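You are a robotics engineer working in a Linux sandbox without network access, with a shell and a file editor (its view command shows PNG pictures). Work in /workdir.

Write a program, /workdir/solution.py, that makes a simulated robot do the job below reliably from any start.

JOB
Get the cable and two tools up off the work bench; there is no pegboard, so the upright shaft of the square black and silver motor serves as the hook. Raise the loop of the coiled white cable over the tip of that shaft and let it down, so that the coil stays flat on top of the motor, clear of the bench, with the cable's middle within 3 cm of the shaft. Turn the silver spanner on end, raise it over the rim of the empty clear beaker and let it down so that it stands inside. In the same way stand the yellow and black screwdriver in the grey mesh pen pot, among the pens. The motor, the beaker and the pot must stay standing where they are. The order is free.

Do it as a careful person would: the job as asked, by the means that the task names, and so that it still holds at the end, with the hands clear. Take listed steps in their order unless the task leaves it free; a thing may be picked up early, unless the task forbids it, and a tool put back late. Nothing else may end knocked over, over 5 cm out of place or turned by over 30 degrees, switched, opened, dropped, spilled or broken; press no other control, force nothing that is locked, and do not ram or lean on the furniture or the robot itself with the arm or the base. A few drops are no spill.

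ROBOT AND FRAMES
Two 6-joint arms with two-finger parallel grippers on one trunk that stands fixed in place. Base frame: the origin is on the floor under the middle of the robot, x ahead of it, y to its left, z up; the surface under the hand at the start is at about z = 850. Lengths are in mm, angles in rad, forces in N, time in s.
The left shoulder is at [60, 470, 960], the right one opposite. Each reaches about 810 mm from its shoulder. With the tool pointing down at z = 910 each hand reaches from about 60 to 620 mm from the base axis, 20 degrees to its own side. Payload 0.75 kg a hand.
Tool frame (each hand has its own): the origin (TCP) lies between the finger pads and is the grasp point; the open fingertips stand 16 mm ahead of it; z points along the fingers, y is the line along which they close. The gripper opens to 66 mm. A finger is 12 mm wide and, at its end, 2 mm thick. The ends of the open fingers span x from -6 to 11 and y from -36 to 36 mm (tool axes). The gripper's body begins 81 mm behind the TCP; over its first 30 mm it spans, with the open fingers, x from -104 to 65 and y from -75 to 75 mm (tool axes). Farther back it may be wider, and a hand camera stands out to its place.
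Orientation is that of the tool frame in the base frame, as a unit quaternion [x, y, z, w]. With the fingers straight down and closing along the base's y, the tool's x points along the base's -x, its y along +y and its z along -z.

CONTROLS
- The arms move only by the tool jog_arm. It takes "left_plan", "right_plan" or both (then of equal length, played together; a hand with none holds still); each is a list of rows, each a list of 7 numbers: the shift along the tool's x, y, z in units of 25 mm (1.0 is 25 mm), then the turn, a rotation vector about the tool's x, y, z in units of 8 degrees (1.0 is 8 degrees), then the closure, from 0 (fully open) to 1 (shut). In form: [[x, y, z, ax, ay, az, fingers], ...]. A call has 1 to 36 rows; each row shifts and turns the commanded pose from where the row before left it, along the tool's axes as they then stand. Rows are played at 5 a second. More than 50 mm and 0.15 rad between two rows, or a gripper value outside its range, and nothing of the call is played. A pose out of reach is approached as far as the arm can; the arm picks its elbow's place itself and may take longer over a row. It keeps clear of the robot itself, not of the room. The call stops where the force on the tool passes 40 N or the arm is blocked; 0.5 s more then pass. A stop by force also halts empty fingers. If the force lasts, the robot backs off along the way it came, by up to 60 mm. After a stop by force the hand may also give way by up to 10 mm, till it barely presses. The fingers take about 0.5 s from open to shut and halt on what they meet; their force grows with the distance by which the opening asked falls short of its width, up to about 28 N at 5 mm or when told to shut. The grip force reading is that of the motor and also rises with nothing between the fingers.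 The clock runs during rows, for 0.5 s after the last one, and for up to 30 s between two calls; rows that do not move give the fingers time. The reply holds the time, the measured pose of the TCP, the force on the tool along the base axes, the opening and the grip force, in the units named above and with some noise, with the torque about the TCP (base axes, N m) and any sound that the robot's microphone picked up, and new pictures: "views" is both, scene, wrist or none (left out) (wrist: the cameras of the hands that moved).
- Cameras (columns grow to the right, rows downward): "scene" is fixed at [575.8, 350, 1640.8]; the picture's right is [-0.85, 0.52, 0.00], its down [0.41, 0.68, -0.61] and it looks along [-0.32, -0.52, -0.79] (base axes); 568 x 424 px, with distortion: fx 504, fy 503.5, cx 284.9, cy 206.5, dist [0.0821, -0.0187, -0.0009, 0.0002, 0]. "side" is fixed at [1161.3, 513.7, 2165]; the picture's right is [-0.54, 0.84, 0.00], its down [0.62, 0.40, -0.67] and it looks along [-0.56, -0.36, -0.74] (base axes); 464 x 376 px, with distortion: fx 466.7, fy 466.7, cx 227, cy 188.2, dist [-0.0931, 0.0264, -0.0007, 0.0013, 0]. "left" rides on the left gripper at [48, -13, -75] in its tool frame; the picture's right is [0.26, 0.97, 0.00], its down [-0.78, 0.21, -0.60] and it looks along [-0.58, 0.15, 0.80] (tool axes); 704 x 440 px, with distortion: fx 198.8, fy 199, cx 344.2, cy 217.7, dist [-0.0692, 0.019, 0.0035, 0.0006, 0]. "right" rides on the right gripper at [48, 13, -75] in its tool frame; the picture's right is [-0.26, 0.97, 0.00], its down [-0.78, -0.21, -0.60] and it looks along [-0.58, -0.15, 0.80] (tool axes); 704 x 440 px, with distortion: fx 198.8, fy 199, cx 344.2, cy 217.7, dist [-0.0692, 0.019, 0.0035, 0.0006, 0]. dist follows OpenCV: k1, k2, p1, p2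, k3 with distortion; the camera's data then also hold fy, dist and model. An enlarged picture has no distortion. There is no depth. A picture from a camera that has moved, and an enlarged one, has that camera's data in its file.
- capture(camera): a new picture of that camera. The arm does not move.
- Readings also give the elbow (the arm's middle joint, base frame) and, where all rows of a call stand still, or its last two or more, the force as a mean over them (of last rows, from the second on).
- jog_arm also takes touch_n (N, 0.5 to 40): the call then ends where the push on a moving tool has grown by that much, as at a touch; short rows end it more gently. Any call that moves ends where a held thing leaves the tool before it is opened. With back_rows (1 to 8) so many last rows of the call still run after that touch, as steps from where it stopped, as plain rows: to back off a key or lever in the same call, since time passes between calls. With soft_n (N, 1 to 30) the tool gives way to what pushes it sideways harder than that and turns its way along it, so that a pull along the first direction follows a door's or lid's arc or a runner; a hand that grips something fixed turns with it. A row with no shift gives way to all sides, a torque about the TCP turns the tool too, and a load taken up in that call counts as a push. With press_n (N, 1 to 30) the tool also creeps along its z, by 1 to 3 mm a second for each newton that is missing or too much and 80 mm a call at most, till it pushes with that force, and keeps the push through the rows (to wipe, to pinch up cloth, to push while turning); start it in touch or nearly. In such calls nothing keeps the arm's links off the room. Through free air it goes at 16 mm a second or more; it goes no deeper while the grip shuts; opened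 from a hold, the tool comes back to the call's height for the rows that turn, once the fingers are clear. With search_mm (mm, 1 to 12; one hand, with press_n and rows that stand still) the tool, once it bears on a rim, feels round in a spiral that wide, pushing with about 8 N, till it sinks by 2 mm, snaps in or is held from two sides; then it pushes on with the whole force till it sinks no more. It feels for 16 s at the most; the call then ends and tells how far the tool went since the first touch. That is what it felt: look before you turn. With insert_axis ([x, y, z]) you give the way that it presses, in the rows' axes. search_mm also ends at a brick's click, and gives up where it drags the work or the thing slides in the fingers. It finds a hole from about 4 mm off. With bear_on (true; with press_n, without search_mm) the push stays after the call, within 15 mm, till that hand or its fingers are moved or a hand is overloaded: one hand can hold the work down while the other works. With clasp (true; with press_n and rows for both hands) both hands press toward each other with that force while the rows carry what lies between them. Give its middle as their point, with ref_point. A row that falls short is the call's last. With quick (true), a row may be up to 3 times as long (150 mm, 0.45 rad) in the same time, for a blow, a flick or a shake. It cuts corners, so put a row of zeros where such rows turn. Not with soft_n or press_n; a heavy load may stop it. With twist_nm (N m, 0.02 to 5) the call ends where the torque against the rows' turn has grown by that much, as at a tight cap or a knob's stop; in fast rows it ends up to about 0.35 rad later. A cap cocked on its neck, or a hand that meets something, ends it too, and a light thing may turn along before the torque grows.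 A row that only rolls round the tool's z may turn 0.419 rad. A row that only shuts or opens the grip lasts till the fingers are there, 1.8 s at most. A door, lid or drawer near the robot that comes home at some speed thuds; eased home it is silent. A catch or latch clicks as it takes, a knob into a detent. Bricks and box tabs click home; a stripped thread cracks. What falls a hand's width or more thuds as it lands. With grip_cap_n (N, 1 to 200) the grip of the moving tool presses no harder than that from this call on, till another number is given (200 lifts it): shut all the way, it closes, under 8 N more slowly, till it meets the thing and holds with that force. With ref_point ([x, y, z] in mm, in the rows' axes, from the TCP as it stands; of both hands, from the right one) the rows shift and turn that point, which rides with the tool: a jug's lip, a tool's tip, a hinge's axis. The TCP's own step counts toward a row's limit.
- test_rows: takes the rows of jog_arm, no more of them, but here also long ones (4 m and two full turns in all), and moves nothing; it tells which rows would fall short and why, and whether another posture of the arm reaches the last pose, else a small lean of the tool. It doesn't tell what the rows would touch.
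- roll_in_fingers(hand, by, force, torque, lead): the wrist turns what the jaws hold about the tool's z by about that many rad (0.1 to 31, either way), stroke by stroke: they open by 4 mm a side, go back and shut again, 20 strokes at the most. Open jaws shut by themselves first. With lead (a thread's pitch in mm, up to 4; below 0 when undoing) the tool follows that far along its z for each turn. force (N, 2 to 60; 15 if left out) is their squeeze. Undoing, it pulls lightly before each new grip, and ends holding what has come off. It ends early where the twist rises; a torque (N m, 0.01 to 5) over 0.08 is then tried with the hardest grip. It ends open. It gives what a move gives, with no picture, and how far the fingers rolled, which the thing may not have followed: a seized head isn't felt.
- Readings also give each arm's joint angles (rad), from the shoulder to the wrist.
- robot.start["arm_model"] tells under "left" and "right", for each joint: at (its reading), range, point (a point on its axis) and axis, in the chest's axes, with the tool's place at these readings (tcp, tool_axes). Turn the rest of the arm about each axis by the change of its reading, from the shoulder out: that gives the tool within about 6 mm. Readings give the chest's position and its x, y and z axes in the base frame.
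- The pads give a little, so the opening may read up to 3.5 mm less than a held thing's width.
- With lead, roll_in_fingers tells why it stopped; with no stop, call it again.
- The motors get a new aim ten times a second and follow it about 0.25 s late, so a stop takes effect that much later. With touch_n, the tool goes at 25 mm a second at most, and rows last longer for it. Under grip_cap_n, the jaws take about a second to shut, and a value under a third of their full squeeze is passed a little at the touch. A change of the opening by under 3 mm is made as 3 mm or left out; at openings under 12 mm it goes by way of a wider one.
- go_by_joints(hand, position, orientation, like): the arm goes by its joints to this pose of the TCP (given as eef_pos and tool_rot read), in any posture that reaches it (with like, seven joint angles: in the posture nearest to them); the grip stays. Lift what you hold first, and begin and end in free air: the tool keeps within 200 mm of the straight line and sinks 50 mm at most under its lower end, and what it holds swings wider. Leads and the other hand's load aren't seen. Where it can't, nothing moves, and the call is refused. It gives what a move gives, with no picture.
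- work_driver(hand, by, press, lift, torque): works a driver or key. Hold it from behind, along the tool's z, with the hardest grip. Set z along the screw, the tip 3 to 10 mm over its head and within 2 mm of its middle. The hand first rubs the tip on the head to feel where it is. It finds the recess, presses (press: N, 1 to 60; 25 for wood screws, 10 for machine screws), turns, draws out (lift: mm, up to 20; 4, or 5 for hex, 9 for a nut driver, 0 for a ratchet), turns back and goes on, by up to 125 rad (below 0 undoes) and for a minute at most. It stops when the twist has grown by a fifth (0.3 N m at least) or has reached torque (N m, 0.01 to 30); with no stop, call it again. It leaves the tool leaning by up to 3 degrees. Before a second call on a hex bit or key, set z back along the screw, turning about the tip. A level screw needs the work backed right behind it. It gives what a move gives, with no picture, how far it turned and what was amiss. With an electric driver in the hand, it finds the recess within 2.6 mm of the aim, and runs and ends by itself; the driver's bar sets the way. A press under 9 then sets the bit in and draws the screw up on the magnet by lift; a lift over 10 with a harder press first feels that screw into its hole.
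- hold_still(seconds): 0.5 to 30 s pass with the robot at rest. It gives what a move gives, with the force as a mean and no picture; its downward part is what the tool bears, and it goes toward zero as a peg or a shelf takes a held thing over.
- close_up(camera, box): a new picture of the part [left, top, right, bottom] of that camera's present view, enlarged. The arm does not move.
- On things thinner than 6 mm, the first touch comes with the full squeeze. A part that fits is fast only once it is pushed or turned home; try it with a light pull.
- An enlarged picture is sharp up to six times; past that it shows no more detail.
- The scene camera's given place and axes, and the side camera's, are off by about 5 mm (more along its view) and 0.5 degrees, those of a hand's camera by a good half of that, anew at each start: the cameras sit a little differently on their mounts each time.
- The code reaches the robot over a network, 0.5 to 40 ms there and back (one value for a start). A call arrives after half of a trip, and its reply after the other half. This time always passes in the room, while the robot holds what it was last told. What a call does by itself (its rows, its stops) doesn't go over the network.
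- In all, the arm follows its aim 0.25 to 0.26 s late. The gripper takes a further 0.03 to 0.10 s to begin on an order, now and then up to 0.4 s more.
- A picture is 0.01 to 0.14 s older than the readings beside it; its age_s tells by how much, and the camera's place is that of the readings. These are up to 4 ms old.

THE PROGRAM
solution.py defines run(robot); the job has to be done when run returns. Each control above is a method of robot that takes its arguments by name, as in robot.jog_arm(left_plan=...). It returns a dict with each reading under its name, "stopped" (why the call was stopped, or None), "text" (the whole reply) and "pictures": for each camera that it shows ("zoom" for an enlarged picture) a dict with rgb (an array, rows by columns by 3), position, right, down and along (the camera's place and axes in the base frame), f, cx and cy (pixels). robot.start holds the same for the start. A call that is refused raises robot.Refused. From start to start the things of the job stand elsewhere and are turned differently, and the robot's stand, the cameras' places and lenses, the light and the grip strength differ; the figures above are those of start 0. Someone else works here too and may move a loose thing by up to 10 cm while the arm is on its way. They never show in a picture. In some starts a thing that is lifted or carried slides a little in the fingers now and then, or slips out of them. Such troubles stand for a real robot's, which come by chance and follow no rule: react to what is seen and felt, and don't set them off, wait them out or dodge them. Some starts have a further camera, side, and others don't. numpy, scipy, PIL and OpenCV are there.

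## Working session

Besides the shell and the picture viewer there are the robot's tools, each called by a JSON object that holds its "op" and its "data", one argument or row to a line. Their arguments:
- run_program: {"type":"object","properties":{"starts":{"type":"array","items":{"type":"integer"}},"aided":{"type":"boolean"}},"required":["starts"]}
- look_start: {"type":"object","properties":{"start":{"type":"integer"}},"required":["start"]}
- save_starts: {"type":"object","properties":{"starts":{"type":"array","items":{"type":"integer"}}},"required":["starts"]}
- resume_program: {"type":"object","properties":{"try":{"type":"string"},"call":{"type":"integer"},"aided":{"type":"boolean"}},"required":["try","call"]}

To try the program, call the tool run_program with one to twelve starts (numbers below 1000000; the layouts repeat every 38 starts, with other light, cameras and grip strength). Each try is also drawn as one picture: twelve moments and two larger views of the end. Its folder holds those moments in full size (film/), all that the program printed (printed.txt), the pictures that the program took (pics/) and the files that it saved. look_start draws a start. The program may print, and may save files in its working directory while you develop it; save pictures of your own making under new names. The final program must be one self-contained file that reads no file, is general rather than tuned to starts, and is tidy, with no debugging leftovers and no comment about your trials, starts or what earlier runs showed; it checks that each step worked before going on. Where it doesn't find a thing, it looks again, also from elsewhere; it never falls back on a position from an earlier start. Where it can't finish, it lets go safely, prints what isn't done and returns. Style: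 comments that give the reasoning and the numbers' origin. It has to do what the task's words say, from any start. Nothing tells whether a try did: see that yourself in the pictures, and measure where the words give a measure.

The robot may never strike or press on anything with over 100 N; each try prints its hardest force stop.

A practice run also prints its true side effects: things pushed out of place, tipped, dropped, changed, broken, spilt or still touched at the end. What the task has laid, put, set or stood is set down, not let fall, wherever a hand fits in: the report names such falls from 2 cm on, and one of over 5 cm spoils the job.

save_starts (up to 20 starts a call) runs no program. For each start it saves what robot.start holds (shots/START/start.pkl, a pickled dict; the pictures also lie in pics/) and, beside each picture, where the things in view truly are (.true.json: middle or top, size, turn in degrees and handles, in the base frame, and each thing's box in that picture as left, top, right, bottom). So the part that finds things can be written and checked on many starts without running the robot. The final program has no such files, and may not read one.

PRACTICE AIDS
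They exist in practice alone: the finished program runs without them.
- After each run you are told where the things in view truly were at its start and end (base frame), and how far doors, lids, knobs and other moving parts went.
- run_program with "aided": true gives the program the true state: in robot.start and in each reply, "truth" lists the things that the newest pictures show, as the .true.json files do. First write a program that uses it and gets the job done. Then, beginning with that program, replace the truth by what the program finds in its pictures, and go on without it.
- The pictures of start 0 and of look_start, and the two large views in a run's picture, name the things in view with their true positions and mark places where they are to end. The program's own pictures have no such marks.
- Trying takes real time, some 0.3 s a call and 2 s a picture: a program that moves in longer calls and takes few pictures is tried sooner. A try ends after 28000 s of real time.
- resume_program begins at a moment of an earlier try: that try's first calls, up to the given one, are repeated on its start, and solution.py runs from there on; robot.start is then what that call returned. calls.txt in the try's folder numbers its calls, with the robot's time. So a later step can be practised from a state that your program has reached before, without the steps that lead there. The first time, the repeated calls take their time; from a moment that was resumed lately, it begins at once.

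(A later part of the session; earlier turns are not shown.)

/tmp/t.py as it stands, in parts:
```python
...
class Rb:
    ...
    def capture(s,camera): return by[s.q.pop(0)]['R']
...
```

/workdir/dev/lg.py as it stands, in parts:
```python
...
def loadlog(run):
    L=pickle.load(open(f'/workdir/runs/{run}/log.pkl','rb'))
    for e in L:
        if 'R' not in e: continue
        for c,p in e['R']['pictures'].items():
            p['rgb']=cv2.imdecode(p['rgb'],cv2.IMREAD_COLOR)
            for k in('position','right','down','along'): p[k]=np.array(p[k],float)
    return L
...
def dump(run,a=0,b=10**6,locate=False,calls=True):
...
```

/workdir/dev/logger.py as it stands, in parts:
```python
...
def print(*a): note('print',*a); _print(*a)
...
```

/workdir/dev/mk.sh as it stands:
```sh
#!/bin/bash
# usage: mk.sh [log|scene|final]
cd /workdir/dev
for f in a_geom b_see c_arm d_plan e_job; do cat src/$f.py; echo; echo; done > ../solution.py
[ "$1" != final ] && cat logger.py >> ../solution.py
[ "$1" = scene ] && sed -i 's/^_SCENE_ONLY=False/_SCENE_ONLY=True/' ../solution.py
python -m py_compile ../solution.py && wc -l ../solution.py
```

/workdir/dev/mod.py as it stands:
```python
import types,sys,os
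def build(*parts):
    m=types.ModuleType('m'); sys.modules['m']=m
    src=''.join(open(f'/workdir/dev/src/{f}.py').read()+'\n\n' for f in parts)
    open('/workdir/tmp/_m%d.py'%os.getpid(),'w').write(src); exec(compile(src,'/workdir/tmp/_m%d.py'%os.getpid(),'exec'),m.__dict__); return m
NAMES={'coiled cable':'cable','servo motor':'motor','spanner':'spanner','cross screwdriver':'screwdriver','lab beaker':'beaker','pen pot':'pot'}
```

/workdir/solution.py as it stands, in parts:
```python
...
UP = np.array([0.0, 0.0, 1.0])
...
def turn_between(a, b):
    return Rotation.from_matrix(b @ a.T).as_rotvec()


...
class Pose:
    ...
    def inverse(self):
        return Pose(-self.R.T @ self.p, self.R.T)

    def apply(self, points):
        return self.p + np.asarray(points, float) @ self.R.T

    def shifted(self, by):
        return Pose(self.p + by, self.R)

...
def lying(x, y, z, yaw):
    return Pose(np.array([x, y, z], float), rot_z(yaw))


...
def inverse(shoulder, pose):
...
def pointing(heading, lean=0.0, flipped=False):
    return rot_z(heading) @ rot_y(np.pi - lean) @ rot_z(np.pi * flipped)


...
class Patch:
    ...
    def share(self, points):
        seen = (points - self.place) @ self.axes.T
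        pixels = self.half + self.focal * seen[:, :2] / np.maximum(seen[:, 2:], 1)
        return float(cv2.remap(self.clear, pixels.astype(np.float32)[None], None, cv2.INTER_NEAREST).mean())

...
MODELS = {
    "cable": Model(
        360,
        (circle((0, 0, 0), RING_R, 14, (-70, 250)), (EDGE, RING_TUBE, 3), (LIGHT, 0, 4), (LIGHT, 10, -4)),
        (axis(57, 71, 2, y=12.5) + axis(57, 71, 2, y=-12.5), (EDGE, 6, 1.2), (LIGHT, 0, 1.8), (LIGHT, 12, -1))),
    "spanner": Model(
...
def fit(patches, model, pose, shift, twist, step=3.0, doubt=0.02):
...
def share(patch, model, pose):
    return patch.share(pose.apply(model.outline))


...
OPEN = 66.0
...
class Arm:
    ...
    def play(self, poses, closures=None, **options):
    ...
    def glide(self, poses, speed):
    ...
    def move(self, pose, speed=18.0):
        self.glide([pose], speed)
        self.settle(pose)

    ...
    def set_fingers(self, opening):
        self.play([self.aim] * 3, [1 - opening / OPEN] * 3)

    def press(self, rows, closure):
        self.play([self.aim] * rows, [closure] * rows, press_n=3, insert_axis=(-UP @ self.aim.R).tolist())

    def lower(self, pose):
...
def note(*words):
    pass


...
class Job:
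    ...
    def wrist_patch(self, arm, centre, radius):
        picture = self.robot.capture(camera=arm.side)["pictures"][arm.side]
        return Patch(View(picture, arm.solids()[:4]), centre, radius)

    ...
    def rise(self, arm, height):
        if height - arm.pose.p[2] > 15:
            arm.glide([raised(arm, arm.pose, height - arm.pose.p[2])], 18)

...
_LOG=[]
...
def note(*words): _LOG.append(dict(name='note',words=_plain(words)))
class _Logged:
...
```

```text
truly, at the start (base frame, mm): coiled cable middle [292.0, 12.0, 857.0], turned -90.0 degrees; servo motor middle [550.0, 59.0, 897.0], turned 22.0 degrees; spanner middle [291.0, -158.0, 854.0], turned 166.0 degrees; beaker top [458.0, -157.0, 854.0], turned 141.0 degrees; cross screwdriver middle [289.0, 219.0, 865.0], turned 95.0 degrees; pen pot top [425.0, 245.0, 854.0], turned -174.0 degrees; ballpoint pen middle [413.0, 220.0, 924.0], turned -174.0 degrees; ballpoint pen middle [408.0, 268.0, 924.0], turned -173.0 degrees; ballpoint pen middle [453.0, 248.0, 924.0], turned -174.0 degrees; pen pot middle [425.0, 245.0, 899.0], turned -174.0 degrees; lab beaker middle [459.0, -158.0, 897.0], turned 141.0 degrees; blue ball middle [552.0, 254.0, 882.0], turned -90.0 degrees; wooden ball middle [552.0, 178.0, 879.0], turned -90.0 degrees; red ball middle [552.0, 330.0, 884.0], turned -90.0 degrees; ball tray middle [590.0, 254.0, 863.0], turned -90.0 degrees; turntable switch middle [522.0, -180.0, 905.0], turned to -25.0 degrees (shut -25.0, open 25.0)
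truly, at the end (base frame, mm): coiled cable middle [543.0, 53.0, 927.0], turned -130.0 degrees; servo motor middle [550.0, 59.0, 897.0], turned 22.0 degrees; spanner middle [555.0, -125.0, 885.0], turned 72.0 degrees; beaker top [455.0, -155.0, 854.0], turned 140.0 degrees; cross screwdriver middle [444.0, 217.0, 954.0], turned 117.0 degrees; pen pot top [425.0, 245.0, 854.0], turned -174.0 degrees; ballpoint pen middle [406.0, 233.0, 921.0], turned 178.0 degrees; ballpoint pen middle [414.0, 219.0, 924.0], turned -175.0 degrees; ballpoint pen middle [453.0, 249.0, 924.0], turned -174.0 degrees; pen pot middle [425.0, 245.0, 899.0], turned -174.0 degrees; hex key middle [360.0, -421.0, 853.0], turned -90.0 degrees; lab beaker middle [457.0, -156.0, 897.0], turned 140.0 degrees; speed dial middle [528.0, -330.0, 910.0], turned to -50.0 degrees (shut -50.0, open 50.0); turntable switch middle [522.0, -180.0, 905.0], turned to -24.9 degrees (shut -25.0, open 25.0); jar lid middle [290.0, 680.0, 949.0], turned -90.0 degrees; red ball middle [552.0, 330.0, 884.0], turned -90.0 degrees
truly, parts that move: turntable switch turns from -25 (shut) to 25 (open) degrees: -25 at the start, -25 to -24.8 on the way, -24.9 at the end; roll timer switch turns from -25 (shut) to 25 (open) degrees: -25 at the start, -25 to -25 on the way, -25 at the end; reset button slides from 0 (shut) to 4 (open) mm: -0 at the start, -0 to -0 on the way, -0 at the end; speed dial turns from -50 (shut) to 50 (open) degrees: -50 at the start, -50 to -50 on the way, -50 at the end; touch meter switch turns from -25 (shut) to 25 (open) degrees: 25 at the start, 25 to 25 on the way, 25 at the end; grey bench drawer slides from 0 (shut) to 330 (open) mm: 0 at the start, 0 to 0 on the way, 0 at the end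; turntable platter turns from 0 (shut) to 360 (open) degrees: 0 at the start, 0 to 0 on the way, 0 at the end; bench scale tare button slides from 0 (shut) to 2 (open) mm: -0 at the start, -0 to -0 on the way, -0 at the end
Setback: the right arm was stopped in row 7 (right hand): the held thing left the tool; the commanded pose is now the measured one.
Setback: no hand can take it from where it lies.
Setback: no hand can take it from where it lies.
Setback: no hand can take it from where it lies.
Setback: no hand can take it from where it lies.
Setback: no hand can take it from where it lies.
The cable is in its place at the motor.
Not done: the spanner is not at the beaker.
The screwdriver is in its place at the pot.

start 18: the program ran to its end; ended at 235 s after 128 calls; force stops 0; side effects: none; picture: runs/009_start18/film.png
truly, at the start (base frame, mm): coiled cable middle [350.0, 14.0, 857.0], turned -90.0 degrees; servo motor middle [429.0, -143.0, 897.0], turned 39.0 degrees; spanner middle [317.0, -205.0, 854.0], turned 91.0 degrees; beaker top [430.0, -329.0, 854.0], turned -138.0 degrees; cross screwdriver middle [332.0, 172.0, 865.0], turned 172.0 degrees; pen pot top [440.0, 57.0, 854.0], turned -90.0 degrees; ballpoint pen middle [416.0, 43.0, 924.0], turned -90.0 degrees; lab beaker middle [431.0, -328.0, 897.0], turned -138.0 degrees; ballpoint pen middle [440.0, 85.0, 924.0], turned -90.0 degrees; turntable switch middle [522.0, -180.0, 905.0], turned to -25.0 degrees (shut -25.0, open 25.0); speed dial middle [528.0, -330.0, 910.0], turned to -50.0 degrees (shut -50.0, open 50.0); ballpoint pen middle [464.0, 43.0, 924.0], turned -90.0 degrees; pen pot middle [440.0, 57.0, 899.0], turned -90.0 degrees; touch meter switch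 middle [533.0, -472.0, 910.0], turned to 25.0 degrees (shut -25.0, open 25.0); wooden ball middle [552.0, 86.0, 879.0], turned -90.0 degrees; turntable platter middle [675.0, -268.0, 906.0], turned to 0.0 degrees (shut 0.0, open 360.0)
truly, at the end (base frame, mm): coiled cable middle [423.0, -152.0, 927.0], turned -118.0 degrees; servo motor middle [429.0, -143.0, 897.0], turned 40.0 degrees; spanner middle [440.0, -345.0, 929.0], turned 122.0 degrees; beaker top [430.0, -329.0, 854.0], turned -137.0 degrees; cross screwdriver middle [449.0, 27.0, 954.0], turned 100.0 degrees; pen pot top [440.0, 58.0, 854.0], turned -90.0 degrees; lab beaker middle [432.0, -328.0, 897.0], turned -137.0 degrees; ballpoint pen middle [445.0, 76.0, 917.0], turned -50.0 degrees; ballpoint pen middle [437.0, 66.0, 914.0], turned -67.0 degrees; hex key middle [360.0, -513.0, 853.0], turned -90.0 degrees; speed dial middle [528.0, -330.0, 910.0], turned to -50.0 degrees (shut -50.0, open 50.0); pen pot middle [440.0, 58.0, 899.0], turned -90.0 degrees; turntable switch middle [522.0, -180.0, 905.0], turned to -25.0 degrees (shut -25.0, open 25.0); ballpoint pen middle [464.0, 45.0, 924.0], turned -90.0 degrees; jar lid middle [290.0, 680.0, 949.0], turned -90.0 degrees; bench scale tare button middle [514.0, 445.0, 869.0], slid to -0.0 (shut 0.0, open 2.0)
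truly, parts that move: turntable switch turns from -25 (shut) to 25 (open) degrees: -25 at the start, -25 to -25 on the way, -25 at the end; speed dial turns from -50 (shut) to 50 (open) degrees: -50 at the start, -50 to -50 on the way, -50 at the end; touch meter switch turns from -25 (shut) to 25 (open) degrees: 25 at the start, 25 to 25 on the way, 25 at the end; turntable platter turns from 0 (shut) to 360 (open) degrees: 0 at the start, 0 to 0 on the way, 0 at the end; reset button slides from 0 (shut) to 4 (open) mm: -0 at the start, -0 to -0 on the way, -0 at the end; bench scale tare button slides from 0 (shut) to 2 (open) mm: -0 at the start, -0 to -0 on the way, -0 at the end; roll timer switch turns from -25 (shut) to 25 (open) degrees: -25 at the start, -25 to -25 on the way, -25 at the end; grey bench drawer slides from 0 (shut) to 330 (open) mm: 0 at the start, 0 to 0 on the way, 0 at the end
The cable is in its place at the motor.
The spanner is in its place at the beaker.
The screwdriver is in its place at the pot.

start 21: the program ran to its end; ended at 234 s after 124 calls; force stops 0; side effects: none; picture: runs/009_start21/film.png
truly, at the start (base frame, mm): coiled cable middle [262.0, -55.0, 857.0], turned -90.0 degrees; servo motor middle [379.0, -215.0, 897.0], turned 44.0 degrees; spanner middle [377.0, -284.0, 854.0], turned -180.0 degrees; cross screwdriver middle [409.0, 151.0, 865.0], turned 86.0 degrees; pen pot top [431.0, -20.0, 854.0], turned 67.0 degrees; ballpoint pen middle [414.0, 2.0, 924.0], turned 67.0 degrees; ballpoint pen middle [420.0, -46.0, 924.0], turned 67.0 degrees; ballpoint pen middle [459.0, -16.0, 924.0], turned 68.0 degrees; pen pot middle [431.0, -20.0, 899.0], turned 67.0 degrees; lab beaker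 middle [460.0, -471.0, 897.0], turned 59.0 degrees; speed dial middle [528.0, -430.0, 910.0], turned to -50.0 degrees (shut -50.0, open 50.0); turntable switch middle [522.0, -280.0, 905.0], turned to -25.0 degrees (shut -25.0, open 25.0); touch meter switch middle [533.0, -572.0, 910.0], turned to 25.0 degrees (shut -25.0, open 25.0); wooden ball middle [552.0, -12.0, 879.0], turned -90.0 degrees; blue ball middle [552.0, 64.0, 882.0], turned -90.0 degrees; red ball middle [552.0, 140.0, 884.0], turned -90.0 degrees
truly, at the end (base frame, mm): coiled cable middle [385.0, -222.0, 927.0], turned -62.0 degrees; servo motor middle [379.0, -215.0, 897.0], turned 44.0 degrees; spanner middle [475.0, -457.0, 930.0], turned 38.0 degrees; beaker top [461.0, -469.0, 854.0], turned 59.0 degrees; cross screwdriver middle [459.0, -35.0, 954.0], turned 150.0 degrees; jar lid middle [290.0, 580.0, 949.0], turned -90.0 degrees; bead jar middle [290.0, 580.0, 901.0], turned -90.0 degrees; ballpoint pen middle [420.0, -46.0, 924.0], turned 67.0 degrees; lab beaker middle [460.0, -471.0, 897.0], turned 59.0 degrees; turntable switch middle [522.0, -280.0, 905.0], turned to -25.0 degrees (shut -25.0, open 25.0); bench scale tare button middle [514.0, 345.0, 869.0], slid to -0.0 (shut 0.0, open 2.0); chequered calibration board middle [420.0, 580.0, 913.0], turned -90.0 degrees; speed dial middle [528.0, -430.0, 910.0], turned to -50.0 degrees (shut -50.0, open 50.0); pen pot middle [431.0, -20.0, 899.0], turned 67.0 degrees; ballpoint pen middle [443.0, 0.0, 921.0], turned 71.0 degrees; ballpoint pen middle [456.0, -10.0, 924.0], turned 67.0 degrees
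truly, parts that move: speed dial turns from -50 (shut) to 50 (open) degrees: -50 at the start, -50 to -50 on the way, -50 at the end; turntable switch turns from -25 (shut) to 25 (open) degrees: -25 at the start, -25 to -25 on the way, -25 at the end; touch meter switch turns from -25 (shut) to 25 (open) degrees: 25 at the start, 25 to 25 on the way, 25 at the end; turntable platter turns from 0 (shut) to 360 (open) degrees: 0 at the start, 0 to 0 on the way, 0 at the end; zero button slides from 0 (shut) to 4 (open) mm: -0 at the start, -0 to -0 on the way, -0 at the end; reset button slides from 0 (shut) to 4 (open) mm: -0 at the start, -0 to -0 on the way, -0 at the end; bench scale tare button slides from 0 (shut) to 2 (open) mm: -0 at the start, -0 to -0 on the way, -0 at the end; roll timer switch turns from -25 (shut) to 25 (open) degrees: -25 at the start, -25 to -25 on the way, -25 at the end
The cable is in its place at the motor.
The spanner is in its place at the beaker.
The screwdriver is in its place at the pot.

start 24: the program ran to its end; ended at 260 s after 137 calls; force stops 0; side effects: none; picture: runs/009_start24/film.png
truly, at the start (base frame, mm): coiled cable middle [250.0, 32.0, 857.0], turned -90.0 degrees; servo motor middle [338.0, -103.0, 897.0], turned -137.0 degrees; spanner middle [306.0, -260.0, 854.0], turned 94.0 degrees; beaker top [410.0, -289.0, 854.0], turned 101.0 degrees; cross screwdriver middle [412.0, 196.0, 865.0], turned -91.0 degrees; pen pot top [367.0, 32.0, 854.0], turned 169.0 degrees; ballpoint pen middle [348.0, 11.0, 924.0], turned 168.0 degrees; ballpoint pen middle [358.0, 58.0, 924.0], turned 169.0 degrees; ballpoint pen middle [395.0, 26.0, 924.0], turned 169.0 degrees; pen pot middle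 [367.0, 32.0, 899.0], turned 169.0 degrees; lab beaker middle [410.0, -291.0, 897.0], turned 101.0 degrees; turntable switch middle [522.0, -230.0, 905.0], turned to -25.0 degrees (shut -25.0, open 25.0); speed dial middle [528.0, -380.0, 910.0], turned to -50.0 degrees (shut -50.0, open 50.0); wooden ball middle [552.0, 48.0, 879.0], turned -90.0 degrees; blue ball middle [552.0, 124.0, 882.0], turned -90.0 degrees; red ball middle [552.0, 200.0, 884.0], turned -90.0 degrees
truly, at the end (base frame, mm): coiled cable middle [344.0, -113.0, 927.0], turned -46.0 degrees; servo motor middle [338.0, -103.0, 897.0], turned -137.0 degrees; spanner middle [426.0, -296.0, 930.0], turned -19.0 degrees; cross screwdriver middle [369.0, 0.0, 953.0], turned 94.0 degrees; pen pot top [367.0, 33.0, 854.0], turned 169.0 degrees; lab beaker middle [408.0, -292.0, 897.0], turned 100.0 degrees; jar lid middle [290.0, 630.0, 949.0], turned -90.0 degrees; ballpoint pen middle [359.0, 29.0, 914.0], turned 158.0 degrees; ballpoint pen middle [357.0, 7.0, 923.0], turned 168.0 degrees; ballpoint pen middle [394.0, 28.0, 924.0], turned 169.0 degrees; pen pot middle [367.0, 33.0, 899.0], turned 169.0 degrees; bead jar middle [290.0, 630.0, 901.0], turned -90.0 degrees; turntable switch middle [522.0, -230.0, 905.0], turned to -25.0 degrees (shut -25.0, open 25.0); speed dial middle [528.0, -380.0, 910.0], turned to -50.0 degrees (shut -50.0, open 50.0); hex key middle [360.0, -551.0, 853.0], turned -90.0 degrees; bench scale tare button middle [514.0, 395.0, 869.0], slid to -0.0 (shut 0.0, open 2.0)
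truly, parts that move: turntable switch turns from -25 (shut) to 25 (open) degrees: -25 at the start, -25 to -25 on the way, -25 at the end; speed dial turns from -50 (shut) to 50 (open) degrees: -50 at the start, -50 to -50 on the way, -50 at the end; reset button slides from 0 (shut) to 4 (open) mm: -0 at the start, -0 to -0 on the way, -0 at the end; roll timer switch turns from -25 (shut) to 25 (open) degrees: -25 at the start, -25 to -25 on the way, -25 at the end; grey bench drawer slides from 0 (shut) to 330 (open) mm: 0 at the start, 0 to 0 on the way, 0 at the end; bench scale tare button slides from 0 (shut) to 2 (open) mm: -0 at the start, -0 to -0 on the way, -0 at the end; touch meter switch turns from -25 (shut) to 25 (open) degrees: 25 at the start, 25 to 25 on the way, 25 at the end; turntable platter turns from 0 (shut) to 360 (open) degrees: 0 at the start, 0 to 0 on the way, 0 at the end
The cable is in its place at the motor.
The spanner is in its place at the beaker.
The screwdriver is in its place at the pot.

start 25: the program ran to its end; ended at 253 s after 153 calls; force stops 0; side effects: none; picture: runs/009_start25/film.png
truly, at the start (base frame, mm): coiled cable middle [266.0, -166.0, 857.0], turned -90.0 degrees; servo motor middle [367.0, -128.0, 897.0], turned 107.0 degrees; spanner middle [290.0, -353.0, 854.0], turned -152.0 degrees; beaker top [358.0, -223.0, 854.0], turned 102.0 degrees; cross screwdriver middle [345.0, 195.0, 865.0], turned -82.0 degrees; pen pot top [514.0, -52.0, 854.0], turned -92.0 degrees; lab beaker middle [358.0, -225.0, 897.0], turned 102.0 degrees; speed dial middle [528.0, -330.0, 910.0], turned to -50.0 degrees (shut -50.0, open 50.0); turntable switch middle [522.0, -180.0, 905.0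], turned to -25.0 degrees (shut -25.0, open 25.0); ballpoint pen middle [489.0, -65.0, 924.0], turned -91.0 degrees; ballpoint pen middle [515.0, -24.0, 924.0], turned -92.0 degrees; pen pot middle [514.0, -52.0, 899.0], turned -92.0 degrees; touch meter switch middle [533.0, -472.0, 910.0], turned to 25.0 degrees (shut -25.0, open 25.0); ballpoint pen middle [538.0, -67.0, 924.0], turned -92.0 degrees; wooden ball middle [552.0, 75.0, 879.0], turned -90.0 degrees; hex key middle [360.0, -524.0, 853.0], turned -90.0 degrees
truly, at the end (base frame, mm): coiled cable middle [378.0, -132.0, 927.0], turned -31.0 degrees; servo motor middle [367.0, -128.0, 897.0], turned 107.0 degrees; spanner middle [361.0, -204.0, 929.0], turned -96.0 degrees; cross screwdriver middle [525.0, -83.0, 954.0], turned 108.0 degrees; pen pot top [514.0, -52.0, 854.0], turned -92.0 degrees; lab beaker middle [358.0, -224.0, 897.0], turned 102.0 degrees; hex key middle [360.0, -524.0, 853.0], turned -90.0 degrees; speed dial middle [528.0, -330.0, 910.0], turned to -50.0 degrees (shut -50.0, open 50.0); turntable switch middle [522.0, -180.0, 905.0], turned to -25.0 degrees (shut -25.0, open 25.0); jar lid middle [290.0, 680.0, 949.0], turned -90.0 degrees; bench scale tare button middle [514.0, 445.0, 869.0], slid to -0.0 (shut 0.0, open 2.0); red ball middle [552.0, 227.0, 884.0], turned -90.0 degrees; ballpoint pen middle [490.0, -51.0, 922.0], turned -84.0 degrees; touch meter switch middle [533.0, -472.0, 910.0], turned to 25.0 degrees (shut -25.0, open 25.0)
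truly, parts that move: speed dial turns from -50 (shut) to 50 (open) degrees: -50 at the start, -50 to -50 on the way, -50 at the end; turntable switch turns from -25 (shut) to 25 (open) degrees: -25 at the start, -25 to -25 on the way, -25 at the end; touch meter switch turns from -25 (shut) to 25 (open) degrees: 25 at the start, 25 to 25 on the way, 25 at the end; turntable platter turns from 0 (shut) to 360 (open) degrees: 0 at the start, 0 to 0 on the way, 0 at the end; bench scale tare button slides from 0 (shut) to 2 (open) mm: -0 at the start, -0 to -0 on the way, -0 at the end; reset button slides from 0 (shut) to 4 (open) mm: -0 at the start, -0 to -0 on the way, -0 at the end; roll timer switch turns from -25 (shut) to 25 (open) degrees: -25 at the start, -25 to -25 on the way, -25 at the end; zero button slides from 0 (shut) to 4 (open) mm: -0 at the start, -0 to -0 on the way, -0 at the end
Setback: the spanner is no longer under the hand.
The cable is in its place at the motor.
The spanner is in its place at the beaker.
The screwdriver is in its place at the pot.

start 27: the program ran to its end; ended at 310 s after 179 calls; force stops 0; side effects: none; picture: runs/009_start27/film.png
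truly, at the start (base frame, mm): coiled cable middle [316.0, 29.0, 857.0], turned -90.0 degrees; servo motor middle [558.0, -24.0, 897.0], turned -9.0 degrees; spanner middle [424.0, -209.0, 854.0], turned 96.0 degrees; beaker top [499.0, -316.0, 854.0], turned -85.0 degrees; cross screwdriver middle [395.0, 150.0, 865.0], turned -98.0 degrees; ballpoint pen middle [487.0, 187.0, 924.0], turned -37.0 degrees; turntable switch middle [572.0, -180.0, 905.0], turned to -25.0 degrees (shut -25.0, open 25.0); ballpoint pen middle [507.0, 142.0, 924.0], turned -36.0 degrees; lab beaker middle [499.0, -314.0, 897.0], turned -85.0 degrees; pen pot middle [510.0, 170.0, 899.0], turned -37.0 degrees; ballpoint pen middle [536.0, 181.0, 924.0], turned -37.0 degrees; speed dial middle [578.0, -330.0, 910.0], turned to -50.0 degrees (shut -50.0, open 50.0); reset button middle [680.0, -65.0, 899.0], slid to -0.0 (shut 0.0, open 4.0); hex key middle [439.0, -450.0, 853.0], turned -90.0 degrees; roll timer switch middle [673.0, 5.0, 900.0], turned to -25.0 degrees (shut -25.0, open 25.0); wooden ball middle [631.0, 149.0, 879.0], turned -90.0 degrees
truly, at the end (base frame, mm): coiled cable middle [554.0, -36.0, 927.0], turned -102.0 degrees; servo motor middle [558.0, -24.0, 897.0], turned -9.0 degrees; spanner middle [516.0, -324.0, 930.0], turned -26.0 degrees; beaker top [499.0, -316.0, 854.0], turned -86.0 degrees; cross screwdriver middle [533.0, 148.0, 954.0], turned 130.0 degrees; pen pot top [509.0, 171.0, 854.0], turned -37.0 degrees; lab beaker middle [499.0, -314.0, 897.0], turned -86.0 degrees; hex key middle [439.0, -450.0, 853.0], turned -90.0 degrees; ballpoint pen middle [511.0, 186.0, 916.0], turned -51.0 degrees; ballpoint pen middle [505.0, 143.0, 924.0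], turned -36.0 degrees; ballpoint pen middle [508.0, 161.0, 914.0], turned -28.0 degrees; pen pot middle [509.0, 171.0, 899.0], turned -37.0 degrees
truly, parts that move: turntable switch turns from -25 (shut) to 25 (open) degrees: -25 at the start, -25 to -25 on the way, -25 at the end; speed dial turns from -50 (shut) to 50 (open) degrees: -50 at the start, -50 to -50 on the way, -50 at the end; reset button slides from 0 (shut) to 4 (open) mm: -0 at the start, -0 to -0 on the way, -0 at the end; roll timer switch turns from -25 (shut) to 25 (open) degrees: -25 at the start, -25 to -25 on the way, -25 at the end; grey bench drawer slides from 0 (shut) to 330 (open) mm: 0 at the start, 0 to 0 on the way, 0 at the end; turntable platter turns from 0 (shut) to 360 (open) degrees: 0 at the start, 0 to 0 on the way, 0 at the end; touch meter switch turns from -25 (shut) to 25 (open) degrees: 25 at the start, 25 to 25 on the way, 25 at the end; zero button slides from 0 (shut) to 4 (open) mm: -0 at the start, -0 to -0 on the way, -0 at the end
Setback: no hand can take it from where it lies.
Setback: no hand can take it from where it lies.
Setback: the hand cannot bring it there.
The cable is in its place at the motor.
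The spanner is in its place at the beaker.
The screwdriver is in its place at the pot.

start 32: the program ran to its end; ended at 285 s after 189 calls; force stops 0; side effects: none; picture: runs/009_start32/film.png
truly, at the start (base frame, mm): coiled cable middle [293.0, -15.0, 857.0], turned -90.0 degrees; servo motor middle [402.0, -121.0, 897.0], turned 36.0 degrees; spanner middle [307.0, -223.0, 854.0], turned 97.0 degrees; beaker top [398.0, -278.0, 854.0], turned -82.0 degrees; cross screwdriver middle [304.0, 196.0, 865.0], turned 176.0 degrees; pen pot top [417.0, 9.0, 854.0], turned 2.0 degrees; ballpoint pen middle [389.0, 8.0, 924.0], turned 2.0 degrees; ballpoint pen middle [430.0, 34.0, 924.0], turned 2.0 degrees; ballpoint pen middle [432.0, -15.0, 924.0], turned 3.0 degrees; pen pot middle [417.0, 9.0, 899.0], turned 2.0 degrees; lab beaker middle [398.0, -276.0, 897.0], turned -82.0 degrees; wooden ball middle [512.0, 99.0, 879.0], turned -90.0 degrees; blue ball middle [512.0, 175.0, 882.0], turned -90.0 degrees; turntable switch middle [522.0, -230.0, 905.0], turned to -25.0 degrees (shut -25.0, open 25.0); red ball middle [512.0, 251.0, 884.0], turned -90.0 degrees; ball tray middle [550.0, 175.0, 863.0], turned -90.0 degrees
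truly, at the end (base frame, mm): coiled cable middle [398.0, -128.0, 927.0], turned -116.0 degrees; servo motor middle [402.0, -121.0, 897.0], turned 36.0 degrees; spanner middle [310.0, -215.0, 854.0], turned 96.0 degrees; cross screwdriver middle [400.0, -19.0, 953.0], turned 48.0 degrees; pen pot top [417.0, 9.0, 854.0], turned 2.0 degrees; lab beaker middle [398.0, -276.0, 897.0], turned -82.0 degrees; hex key middle [320.0, -500.0, 853.0], turned -90.0 degrees; jar lid middle [290.0, 630.0, 949.0], turned -90.0 degrees; red ball middle [512.0, 251.0, 884.0], turned -90.0 degrees; ballpoint pen middle [389.0, 9.0, 924.0], turned 3.0 degrees; bead jar middle [290.0, 630.0, 901.0], turned -90.0 degrees; ballpoint pen middle [425.0, 35.0, 924.0], turned 2.0 degrees; turntable switch middle [522.0, -230.0, 905.0], turned to -25.0 degrees (shut -25.0, open 25.0); speed dial middle [528.0, -380.0, 910.0], turned to -50.0 degrees (shut -50.0, open 50.0); bench scale tare button middle [514.0, 395.0, 869.0], slid to -0.0 (shut 0.0, open 2.0); blue ball middle [512.0, 175.0, 882.0], turned -90.0 degrees
truly, parts that move: turntable switch turns from -25 (shut) to 25 (open) degrees: -25 at the start, -25 to -25 on the way, -25 at the end; speed dial turns from -50 (shut) to 50 (open) degrees: -50 at the start, -50 to -50 on the way, -50 at the end; bench scale tare button slides from 0 (shut) to 2 (open) mm: -0 at the start, -0 to -0 on the way, -0 at the end; roll timer switch turns from -25 (shut) to 25 (open) degrees: -25 at the start, -25 to -25 on the way, -25 at the end; grey bench drawer slides from 0 (shut) to 330 (open) mm: 0 at the start, 0 to 0 on the way, 0 at the end; reset button slides from 0 (shut) to 4 (open) mm: -0 at the start, -0 to -0 on the way, -0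 at the end; turntable platter turns from 0 (shut) to 360 (open) degrees: 0 at the start, 0 to 0 on the way, 0 at the end
Setback: the fingers did not close on the spanner.
Setback: no hand can take it from where it lies.
Setback: no hand can take it from where it lies.
Setback: no hand can take it from where it lies.
Setback: no hand can take it from where it lies.
Setback: the hand cannot bring it there.
The cable is in its place at the motor.
Not done: the spanner is not at the beaker.
The screwdriver is in its place at the pot.

start 33: the program ran to its end; ended at 266 s after 156 calls; force stops 0; side effects: none; picture: runs/009_start33/film.png
truly, at the start (base frame, mm): coiled cable middle [401.0, 43.0, 857.0], turned -90.0 degrees; servo motor middle [453.0, -123.0, 897.0], turned -176.0 degrees; spanner middle [276.0, -332.0, 854.0], turned -87.0 degrees; beaker top [386.0, -296.0, 854.0], turned 32.0 degrees; cross screwdriver middle [257.0, 189.0, 865.0], turned 89.0 degrees; pen pot top [382.0, 161.0, 854.0], turned 178.0 degrees; ballpoint pen middle [367.0, 137.0, 924.0], turned 178.0 degrees; ballpoint pen middle [369.0, 186.0, 924.0], turned 179.0 degrees; lab beaker middle [384.0, -297.0, 897.0], turned 32.0 degrees; ballpoint pen middle [410.0, 160.0, 924.0], turned 178.0 degrees; pen pot middle [382.0, 161.0, 899.0], turned 178.0 degrees; turntable switch middle [522.0, -230.0, 905.0], turned to -25.0 degrees (shut -25.0, open 25.0); speed dial middle [528.0, -380.0, 910.0], turned to -50.0 degrees (shut -50.0, open 50.0); wooden ball middle [505.0, 99.0, 879.0], turned -90.0 degrees; blue ball middle [505.0, 175.0, 882.0], turned -90.0 degrees; red ball middle [505.0, 251.0, 884.0], turned -90.0 degrees
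truly, at the end (base frame, mm): coiled cable middle [447.0, -132.0, 927.0], turned -104.0 degrees; servo motor middle [453.0, -123.0, 897.0], turned -176.0 degrees; spanner middle [384.0, -277.0, 930.0], turned 94.0 degrees; beaker top [386.0, -296.0, 854.0], turned 32.0 degrees; cross screwdriver middle [383.0, 128.0, 954.0], turned 95.0 degrees; pen pot top [382.0, 161.0, 854.0], turned 178.0 degrees; lab beaker middle [385.0, -297.0, 897.0], turned 32.0 degrees; ballpoint pen middle [362.0, 152.0, 921.0], turned 173.0 degrees; ballpoint pen middle [369.0, 136.0, 924.0], turned 178.0 degrees; ballpoint pen middle [410.0, 158.0, 924.0], turned 179.0 degrees; pen pot middle [382.0, 161.0, 899.0], turned 178.0 degrees; hex key middle [313.0, -500.0, 853.0], turned -90.0 degrees; jar lid middle [290.0, 630.0, 949.0], turned -90.0 degrees; red ball middle [505.0, 251.0, 884.0], turned -90.0 degrees; speed dial middle [528.0, -380.0, 910.0], turned to -50.0 degrees (shut -50.0, open 50.0); turntable switch middle [522.0, -230.0, 905.0], turned to -25.0 degrees (shut -25.0, open 25.0)
truly, parts that move: turntable switch turns from -25 (shut) to 25 (open) degrees: -25 at the start, -25 to -25 on the way, -25 at the end; speed dial turns from -50 (shut) to 50 (open) degrees: -50 at the start, -50 to -50 on the way, -50 at the end; reset button slides from 0 (shut) to 4 (open) mm: -0 at the start, -0 to -0 on the way, -0 at the end; roll timer switch turns from -25 (shut) to 25 (open) degrees: -25 at the start, -25 to -25 on the way, -25 at the end; grey bench drawer slides from 0 (shut) to 330 (open) mm: 0 at the start, 0 to 0 on the way, 0 at the end; turntable platter turns from 0 (shut) to 360 (open) degrees: 0 at the start, 0 to 0 on the way, 0 at the end; touch meter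 switch turns from -25 (shut) to 25 (open) degrees: 25 at the start, 25 to 25 on the way, 25 at the end
Setback: the cable is no longer under the hand.
The cable is in its place at the motor.
The spanner is in its place at the beaker.
The screwdriver is in its place at the pot.

start 34: the program ran to its end; ended at 614 s after 309 calls; force stops 0; side effects: none; picture: runs/009_start34/film.png
truly, at the start (base frame, mm): coiled cable middle [271.0, -85.0, 857.0], turned -90.0 degrees; servo motor middle [384.0, -88.0, 897.0], turned -176.0 degrees; spanner middle [344.0, -265.0, 854.0], turned -114.0 degrees; beaker top [386.0, -448.0, 854.0], turned 115.0 degrees; cross screwdriver middle [275.0, 178.0, 865.0], turned -78.0 degrees; pen pot top [483.0, -65.0, 854.0], turned 104.0 degrees; ballpoint pen middle [456.0, -57.0, 924.0], turned 103.0 degrees; ballpoint pen middle [503.0, -46.0, 924.0], turned 104.0 degrees; wooden ball middle [482.0, 49.0, 879.0], turned -90.0 degrees; ballpoint pen middle [490.0, -93.0, 924.0], turned 104.0 degrees; pen pot middle [483.0, -65.0, 899.0], turned 104.0 degrees; blue ball middle [482.0, 125.0, 882.0], turned -90.0 degrees; red ball middle [482.0, 201.0, 884.0], turned -90.0 degrees; ball tray middle [520.0, 125.0, 863.0], turned -90.0 degrees; steel ball middle [558.0, 125.0, 874.0], turned -90.0 degrees; turntable switch middle [522.0, -280.0, 905.0], turned to -25.0 degrees (shut -25.0, open 25.0)
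truly, at the end (base frame, mm): coiled cable middle [377.0, -97.0, 927.0], turned -105.0 degrees; servo motor middle [384.0, -88.0, 897.0], turned -176.0 degrees; spanner middle [367.0, -534.0, 862.0], turned -131.0 degrees; beaker top [376.0, -446.0, 854.0], turned 110.0 degrees; cross screwdriver middle [498.0, -62.0, 944.0], turned -177.0 degrees; pen pot top [483.0, -65.0, 854.0], turned 103.0 degrees; lab beaker middle [377.0, -448.0, 897.0], turned 110.0 degrees; jar lid middle [290.0, 580.0, 949.0], turned -90.0 degrees; bead jar middle [290.0, 580.0, 901.0], turned -90.0 degrees; red ball middle [482.0, 201.0, 884.0], turned -90.0 degrees; hex key middle [291.0, -552.0, 853.0], turned -92.0 degrees; turntable switch middle [522.0, -280.0, 905.0], turned to -25.0 degrees (shut -25.0, open 25.0); blue ball middle [482.0, 125.0, 882.0], turned -90.0 degrees; bench scale tare button middle [514.0, 345.0, 869.0], slid to -0.0 (shut 0.0, open 2.0); ballpoint pen middle [470.0, -68.0, 915.0], turned 120.0 degrees; chequered calibration board middle [420.0, 580.0, 913.0], turned -90.0 degrees
truly, parts that move: turntable switch turns from -25 (shut) to 25 (open) degrees: -25 at the start, -25 to -25 on the way, -25 at the end; speed dial turns from -50 (shut) to 50 (open) degrees: -50 at the start, -50 to -50 on the way, -50 at the end; bench scale tare button slides from 0 (shut) to 2 (open) mm: -0 at the start, -0 to -0 on the way, -0 at the end; grey bench drawer slides from 0 (shut) to 330 (open) mm: 0 at the start, 0 to 0 on the way, 0 at the end; roll timer switch turns from -25 (shut) to 25 (open) degrees: -25 at the start, -25 to -25 on the way, -25 at the end; reset button slides from 0 (shut) to 4 (open) mm: -0 at the start, -0 to -0 on the way, -0 at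 the end; touch meter switch turns from -25 (shut) to 25 (open) degrees: 25 at the start, 25 to 25 on the way, 25 at the end; turntable platter turns from 0 (shut) to 360 (open) degrees: 0 at the start, 0 to 0 on the way, 0 at the end
Setback: the right arm was stopped in row 3 (right hand): the held thing left the tool; the commanded pose is now the measured one.
Setback: the spanner is nowhere to be seen.
Setback: the spanner is nowhere to be seen.
Setback: the spanner is nowhere to be seen.
Setback: the spanner is nowhere to be seen.
Setback: the spanner is nowhere to be seen.
The cable is in its place at the motor.
Not done: the spanner is not at the beaker.
The screwdriver is in its place at the pot.
```

```bash
cd /workdir/dev; python - <<'E'
from lg import *
from scipy.spatial.transform import Rotation as Ro
import glob
for run in sorted(r.split('/')[-1] for r in glob.glob('../runs/00[89]_*')):
    L=loadlog(run); cur=None; line=''
    for e in L:
        if e['name']=='note':
            w=e['words']
            if w[0]=='down': short=w[2]
            if w[0]=='shut' and w[1]=='spanner': cur=w[1]; line='%s n%d short %.1f w%.1f F%.0f ln%.0f:'%(run[4:],n,short,w[2],gf,np.degrees(np.arcsin(w[3]['R'][2,0]))); k=0
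            continue
        n=e['n']
        if e['name']=='jog_arm':
            s='left' if 'left_plan' in e['kw'] else 'right'; R=e['R']; gf=R[s+'_gripper_force']
            if not cur: continue
            T=[t for t in R.get('truth',[]) if NAMES.get(t['name'])==cur and 'centre' in t]
            M=Ro.from_quat(R[s+'_tool_rot']).as_matrix(); p=np.array(R[s+'_eef_pos'])
            end=e['kw'][s+'_plan'][-1][6]<1 or R[s+'_gripper_width']<1
            if k<2 or end:
                c=M.T@(np.array(T[0]['centre'])-p) if T else np.zeros(3)
                line+=' | w%.1f %s z%.0f el%.0f'%(R[s+'_gripper_width'],'' if end else str(c.round().astype(int))+' t%d'%(T[0]['tilt'] if T else -1),p[2],np.degrees(np.arcsin(M[2,2])))+(' LOST r%s/%d'%(R['stopped'].split()[3],len(e['kw'][s+'_plan'])) if R['stopped'] else '')
            k+=1
            if end: cur=None; print(line)
E
```

```text
start1 n58 short 0.7 w14.8 F30 ln10: | w14.8 [41  3 22] t1 z988 el-81 | w14.8 [48  3 22] t56 z1095 el-38 | w40.4  z988 el-18
start12 n61 short 1.0 w15.1 F30 ln0: | w0.0  z981 el-88 LOST r11/11
start12 n83 short 1.0 w11.9 F30 ln-0: | w11.9 [37 -3 17] t5 z982 el-88 | w11.9 [48 -5 11] t83 z1126 el-10 | w39.8  z990 el-14
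start4 n57 short 0.1 w13.8 F34 ln10: | w13.8 [41  0 19] t1 z980 el-82 | w0.0  z1013 el-75 LOST r11/35
start4 n81 short 0.8 w15.6 F33 ln0: | w15.3 [45  1 12] t179 z985 el-88 | w15.3 [46  5  6] t101 z1118 el-11 | w40.3  z988 el-10
start6 n61 short -0.2 w14.6 F31 ln10: | w14.6 [43  6 20] t3 z977 el-77 | w14.6 [51 -9 22] t72 z1125 el-22 | w39.7  z991 el-16
start14 n58 short 0.3 w15.7 F26 ln10: | w15.1 [24 -2 51] t42 z980 el-80 | w15.1 [21  3 53] t83 z1108 el-44 | w0.0  z970 el-10 LOST r7/10
start18 n63 short -1.9 w12.0 F32 ln10: | w12.0 [52 -2 18] t2 z980 el-81 | w12.0 [52 -2 18] t78 z1120 el-23 | w40.0  z995 el-20
start2 n59 short 3.2 w16.3 F22 ln0: | w15.8 [-20   5  57] t52 z977 el-88 | w0.0  z980 el-88 LOST r4/36
start2 n82 short 5.2 w0.0 F15 ln-0: | w39.6  z869 el-88
start2 n106 short 2.3 w12.0 F21 ln0: | w0.0  z980 el-88 LOST r11/11
start2 n261 short 2.0 w15.6 F21 ln-0: | w0.0  z978 el-88 LOST r11/11
start2 n283 short 1.7 w16.8 F21 ln-10: | w0.0  z978 el-78 LOST r11/11
start21 n60 short -0.9 w14.0 F33 ln30: | w14.0 [33 -2 30] t1 z980 el-61 | w14.0 [34  0 32] t73 z1119 el-46 | w40.0  z988 el-36
start24 n71 short -0.5 w14.1 F23 ln0: | w14.1 [30  6 16] t5 z979 el-88 | w14.1 [54 -7 15] t67 z1118 el-19 | w40.0  z990 el-9
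start25 n78 short 0.5 w11.8 F33 ln-0: | w11.8 [52 -3 17] t3 z981 el-88 | w11.8 [53  1 22] t88 z1125 el-12 | w39.5  z996 el-21
start27 n72 short 0.1 w14.7 F31 ln10: | w14.4 [39  5 20] t3 z970 el-78 | w14.4 [49 -1 18] t70 z1129 el-24 | w40.5  z990 el-16
start3 n58 short 2.9 w14.2 F27 ln30: | w14.2 [30  6 35] t1 z979 el-61 | w14.2 [31  1 30] t79 z1138 el-40 | w40.2  z983 el-39
start32 n57 short 12.6 w0.0 F23 ln-30: | w42.2  z880 el-60
start32 n145 short 0.2 w14.0 F32 ln-10: | w14.0 [-34  -5  20] t3 z978 el-78 | w14.0 [-19   1  34] t37 z1074 el-49 | w41.2  z867 el-80
start33 n71 short 0.6 w13.9 F24 ln-0: | w13.9 [36  1 12] t2 z984 el-88 | w13.9 [35 -6 23] t77 z1117 el-12 | w40.0  z968 el-14
start34 n60 short -2.0 w16.0 F33 ln10: | w15.5 [29 -1 52] t46 z979 el-81 | w15.0 [43 -8 52] t106 z1121 el-22 | w0.0  z1013 el-32 LOST r3/6
start9 n61 short 0.5 w11.9 F33 ln0: | w11.9 [43  5 13] t1 z983 el-88 | w11.9 [50  3  6] t78 z1118 el-11 | w40.0  z986 el-11
```

```bash
cd /workdir/dev; python lg.py 009_start2 50 108 | cut -c1-200 | grep -v -E "capture s|close_up|in place"
```

```text
51 capture right
     # lookout spanner True <361 -229 854 az-100 el0> [[0.76 <350 -209 854 az-97 el0>] [0.58 <356 -209 854 az-104 el0>] [0.49 <340 -207 854 az-90 el0>]] P <361 -230 1026 az79 el0>  TRUE [ 363 -218  85
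52 t100 r 4  d72 c0.36 [ 357.2 -171.3  985.5] w 42.0 F [-10.3 -11.3  -3. ] 
53 t101 r 6  d70 c0.36 [ 357.8 -165.5  921.7] w 42.0 F [2.2 0.9 6.2] 
54 t102 r 1  d8 c0.36 [ 354.6 -168.8  913.6] w 42.0 F [3.6 3.8 5.7] 
55 capture right
     # hover spanner 0.76 1.00 <350 -209 854 az-97 el0> <357 -214 854 az-100 el0> P <355 -169 914 az82 el0>  TRUE [ 363 -218  854] 79
56 t103 r 3  d30 c0.36 [ 363.8 -175.   887. ] w 42.0 F [2.4 3.2 6.6] 
57 t107 r 16 P d0 c0.36 [ 365.1 -175.1  869.1] w 42.2 F [ 2.7  2.3 10.3] 
58 t109 r 6 P d0 c0.36 [ 364.9 -175.1  869.2] w 42.0 F [3.4 3.3 9.3] 
     # down spanner 3.20 <365 -176 866 az79 el0> <365 -175 869 az79 el0>  TRUE [ 363 -218  854] 79
59 t112 r 6 P d0 c1.00 [ 364.3 -175.   868.6] w 16.3 F [-5.5 -4.4  6.2] 
     # shut spanner 16.30 <364 -175 869 az79 el0>  TRUE [ 360 -218  854] 81
60 t114 r 11  d130 c1.00 [ 362.5 -178.5  976.9] w 15.8 F [-1.1 -1.  -9.3] 
61 t116 r 36  d109 c1.00 [ 362.8 -178.5  979.6] w 0.0 F [-2.6 -4.3 -1.7] stopped in row 4 (right hand): the held thing left the tool; the comma
     # print Setback: the right arm was stopped in row 4 (right hand): the held thing left the tool; the commanded pose is now the measured one. 
62 t117 r 3  d30 c1.00 [ 362.5 -178.7 1003. ] w 0.0 F [-4.7 -4.3 -8.4] 
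63 t123 r 28  d212 c1.00 [ 191.7 -298.7 1137.6] w 0.0 F [7.4 8.3 7.5] 
69 t132 r 31  d245 c0.36 [ 436.  -185.8 1027.8] w 42.2 F [-17.5 -11.7  -7.4] 
70 t133 r 1  d5 c0.36 [ 438.4 -184.6 1025.8] w 42.2 F [-16.2 -11.4  -6.8] 
73 capture right
     # lookout spanner True <440 -184 854 az-118 el0> [[0.81 <433 -180 854 az-113 el0>] [0.65 <437 -181 854 az-117 el0>] [0.45 <424 -206 854 az65 el0>]] P <438 -185 1026 az61 el0>  TRUE [ 444 -189  85
74 t136 r 3  d56 c0.36 [ 421.6 -213.8  974.5] w 42.2 F [16.2 11.8  2.3] 
75 t137 r 2  d13 c0.36 [ 416.1 -218.   986.7] w 42.2 F [15.  11.9  2.5] 
76 t138 r 6  d71 c0.36 [ 416.2 -217.3  931.6] w 42.2 F [3.5 2.7 6.1] 
77 t139 r 2  d16 c0.36 [ 415.6 -218.   915.1] w 42.2 F [-1.   0.   4.9] 
78 capture right
     # hover spanner 0.62 0.68 <433 -180 854 az-113 el0> <439 -191 854 az-117 el0> P <416 -218 915 az66 el0>  TRUE [ 440 -222  854] 62
79 t141 r 3  d31 c0.36 [ 421.  -226.7  886.8] w 42.2 F [2.8 2.5 5.8] 
80 t144 r 16 P d0 c0.36 [ 422.  -226.3  871.2] w 42.0 F [-1.3  0.8  7. ] 
81 t146 r 7 P d0 c0.36 [ 422.  -226.3  871.2] w 42.0 F [-1.1  0.8  9.2] 
     # down spanner 5.20 <419 -227 866 az62 el0> <422 -226 871 az61 el0>  TRUE [ 435 -269  854] 63
82 t148 r 6 P d0 c1.00 [ 422.8 -228.1  867.6] w 0.0 F [ 3.   0.2 12.6] 
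     # shut spanner 0.00 <423 -228 868 az61 el0>  TRUE [ 420 -262  854] 64
83 t150 r 3  d0 c0.36 [ 431.1 -234.   869.3] w 39.6 F [ 4.7 -3.7  8.5] 
     # print Setback: the fingers did not close on the spanner. 
84 t153 r 12  d141 c0.36 [ 419.7 -230.3  985.1] w 41.5 F [-0.2 -0.7 -9.2] 
85 t159 r 31  d245 c0.36 [ 190.9 -296.7 1142.9] w 41.5 F [6.5 7.2 9.3] 
86 t160 r 2  d13 c0.36 [ 188.9 -301.1 1130.6] w 41.5 F [3.8 7.9 8.6] 
92 t170 r 33  d223 c0.36 [ 428.6 -278.2 1028.3] w 41.5 F [-14.5  -6.7  -6.7] 
93 t171 r 1  d4 c0.36 [ 433.  -278.5 1027.2] w 41.5 F [-3.6 -1.6  1.1] 
96 capture right
     # lookout spanner True <433 -277 854 az-130 el0> [[0.78 <428 -263 854 az-127 el0>] [0.54 <434 -268 854 az-134 el0>] [0.45 <409 -290 854 az50 el0>]] P <433 -278 1027 az48 el0>  TRUE [ 439 -275  85
97 t174 r 3  d54 c0.36 [ 404.9 -293.7  976.8] w 41.5 F [14.7  6.9  3.4] 
98 t175 r 1  d10 c0.36 [ 402.4 -295.3  986.1] w 41.5 F [14.6  7.3  1. ] 
99 t176 r 6  d70 c0.36 [ 402.5 -294.1  928.3] w 41.5 F [2.6 1.8 6.3] 
100 t177 r 2  d12 c0.36 [ 401.2 -294.7  914.4] w 41.5 F [-1.6 -1.6  4.3] 
101 capture right
     # hover spanner 0.61 0.68 <428 -263 854 az-127 el0> <430 -272 854 az-128 el0> P <401 -295 914 az52 el0>  TRUE [ 439 -275  854] 49
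102 t178 r 3  d30 c0.36 [ 404.9 -301.   887.8] w 41.5 F [1.6 2.2 5.7] 
103 t179 r 1  d3 c0.36 [ 404.3 -303.   886. ] w 41.5 F [2.6 2.8 6.1] 
104 t183 r 16 P d0 c0.36 [ 405.2 -303.1  868.4] w 41.5 F [2.1 1.1 8.5] 
105 t185 r 6 P d0 c0.36 [ 405.2 -303.1  868.3] w 41.5 F [2.  2.2 8.7] 
     # down spanner 2.30 <404 -303 866 az51 el0> <405 -303 868 az51 el0>  TRUE [ 439 -275  854] 49
106 t187 r 6 P d0 c1.00 [ 404.9 -303.   867.5] w 12.0 F [-0.1  0.1  6.9] 
     # shut spanner 12.00 <405 -303 868 az51 el0>  TRUE [ 434 -270  854] 51
107 t190 r 11  d130 c1.00 [ 401.6 -306.3  980.4] w 0.0 F [ 1.3 -1.2  0.8] stopped in row 11 (right hand): the held thing left the tool; the comm
     # print Setback: the right arm was stopped in row 11 (right hand): the held thing left the tool; the commanded pose is now the measured one. 
108 t192 r 3  d30 c1.00 [ 401.1 -306.5  999.3] w 0.0 F [-1.7 -1.9 -8.4] 
```

```bash
cd /workdir/dev; cat > exp2.py <<'E'


def run(robot):
    R0=_Logged(robot); J=Job(R0); arm=J.arms[1]; model=MODELS['spanner']
    def true():
        for e in _LOG[::-1]:
            for t in e.get('R',{}).get('truth',[]):
                if t['name']=='spanner': return t
    def tp():
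        t=true(); return lying(*t['centre'][:2],854,np.radians(t['yaw'])+np.pi)
    try:
        arm.closure=1-42/OPEN
        for spot,lean,how in TRIALS:
            try:
                arm.closure=1-42/OPEN
                J.rise(arm,930); R0.capture(camera='right')
                g=tp(); best=None
                for h in (0,np.pi):
                    Rg=pointing(h,np.radians(lean),True)
                    tips=np.array([(x,y,16) for x in(-5,7) for y in(-23,23)]); depth=(4+(tips@Rg[2]).min()-Rg[2,0])/Rg[2,2]
                    grip=Pose(np.array([spot,0,0.])-Rg@(1,0,depth),Rg); a=np.linalg.norm(turn_between(arm.pose.R,(g@grip).R))
                    if best is None or a<best[0]: best=a,grip
                grip=best[1]; arm.move((g@grip).shifted(50*UP))
                patch=J.wrist_patch(arm,g.p,220); sc,th=fit([patch],model,g,(25,25,0),(0,0,.2))
                note('hover','spanner',sc,share(patch,model,th),g,th,patch,arm.pose)
                tool=th@grip; arm.move(tool.shifted(20*UP)); short=arm.lower(tool)
                patch=J.wrist_patch(arm,th.p,160); note('touch','spanner',short,th,patch,arm.pose)
                if how=='re':
                    arm.press(5,1-19/OPEN); arm.press(5,1-19/OPEN); z=arm.pose.p[2]
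                if how=='hard':
                    arm.play([arm.aim]*6,[1-19/OPEN]*6,press_n=10,insert_axis=(-UP@arm.aim.R).tolist())
                    arm.play([arm.aim]*6,[1]*6,press_n=10,insert_axis=(-UP@arm.aim.R).tolist())
                else: arm.press(6,1.0)
                origin=arm.pose; out='%d %d %s: short %.1f dz %.1f w %.1f c0 %s'%(spot,lean,how,short,arm.pose.p[2]-tool.p[2],arm.opening,origin.inverse().apply(true()['centre']).round())
                try:
                    for h in (40,130):
                        arm.glide([origin.shifted(h*UP)],18); out+=' | w%.1f c%s t%d'%(arm.opening,arm.pose.inverse().apply(true()['centre']).round(),true()['tilt'])
                    patch=J.wrist_patch(arm,(arm.pose@grip.inverse()).p,160); note('lifted','spanner',arm.pose@grip.inverse(),patch,arm.pose)
                    arm.move(origin.shifted(25*UP)); arm.lower(origin)
                finally: print(out)
                arm.set_fingers(42)
            except Setback as e: print('  ',str(e)[:80])
    except Exception: print(_tb.format_exc())
    finally: _pickle.dump(_LOG,open('log.pkl','wb'))
TRIALS=[(-30,0,'re'),(-30,0,'plain'),(-15,0,'plain'),(-30,10,'plain'),(-40,0,'re'),(30,0,'re'),(40,0,'hard'),(40,0,'re'),(40,0,'plain'),(-30,20,'re')]
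E
./mk.sh log; cat exp2.py >> ../solution.py
```

```text
1155 ../solution.py
```

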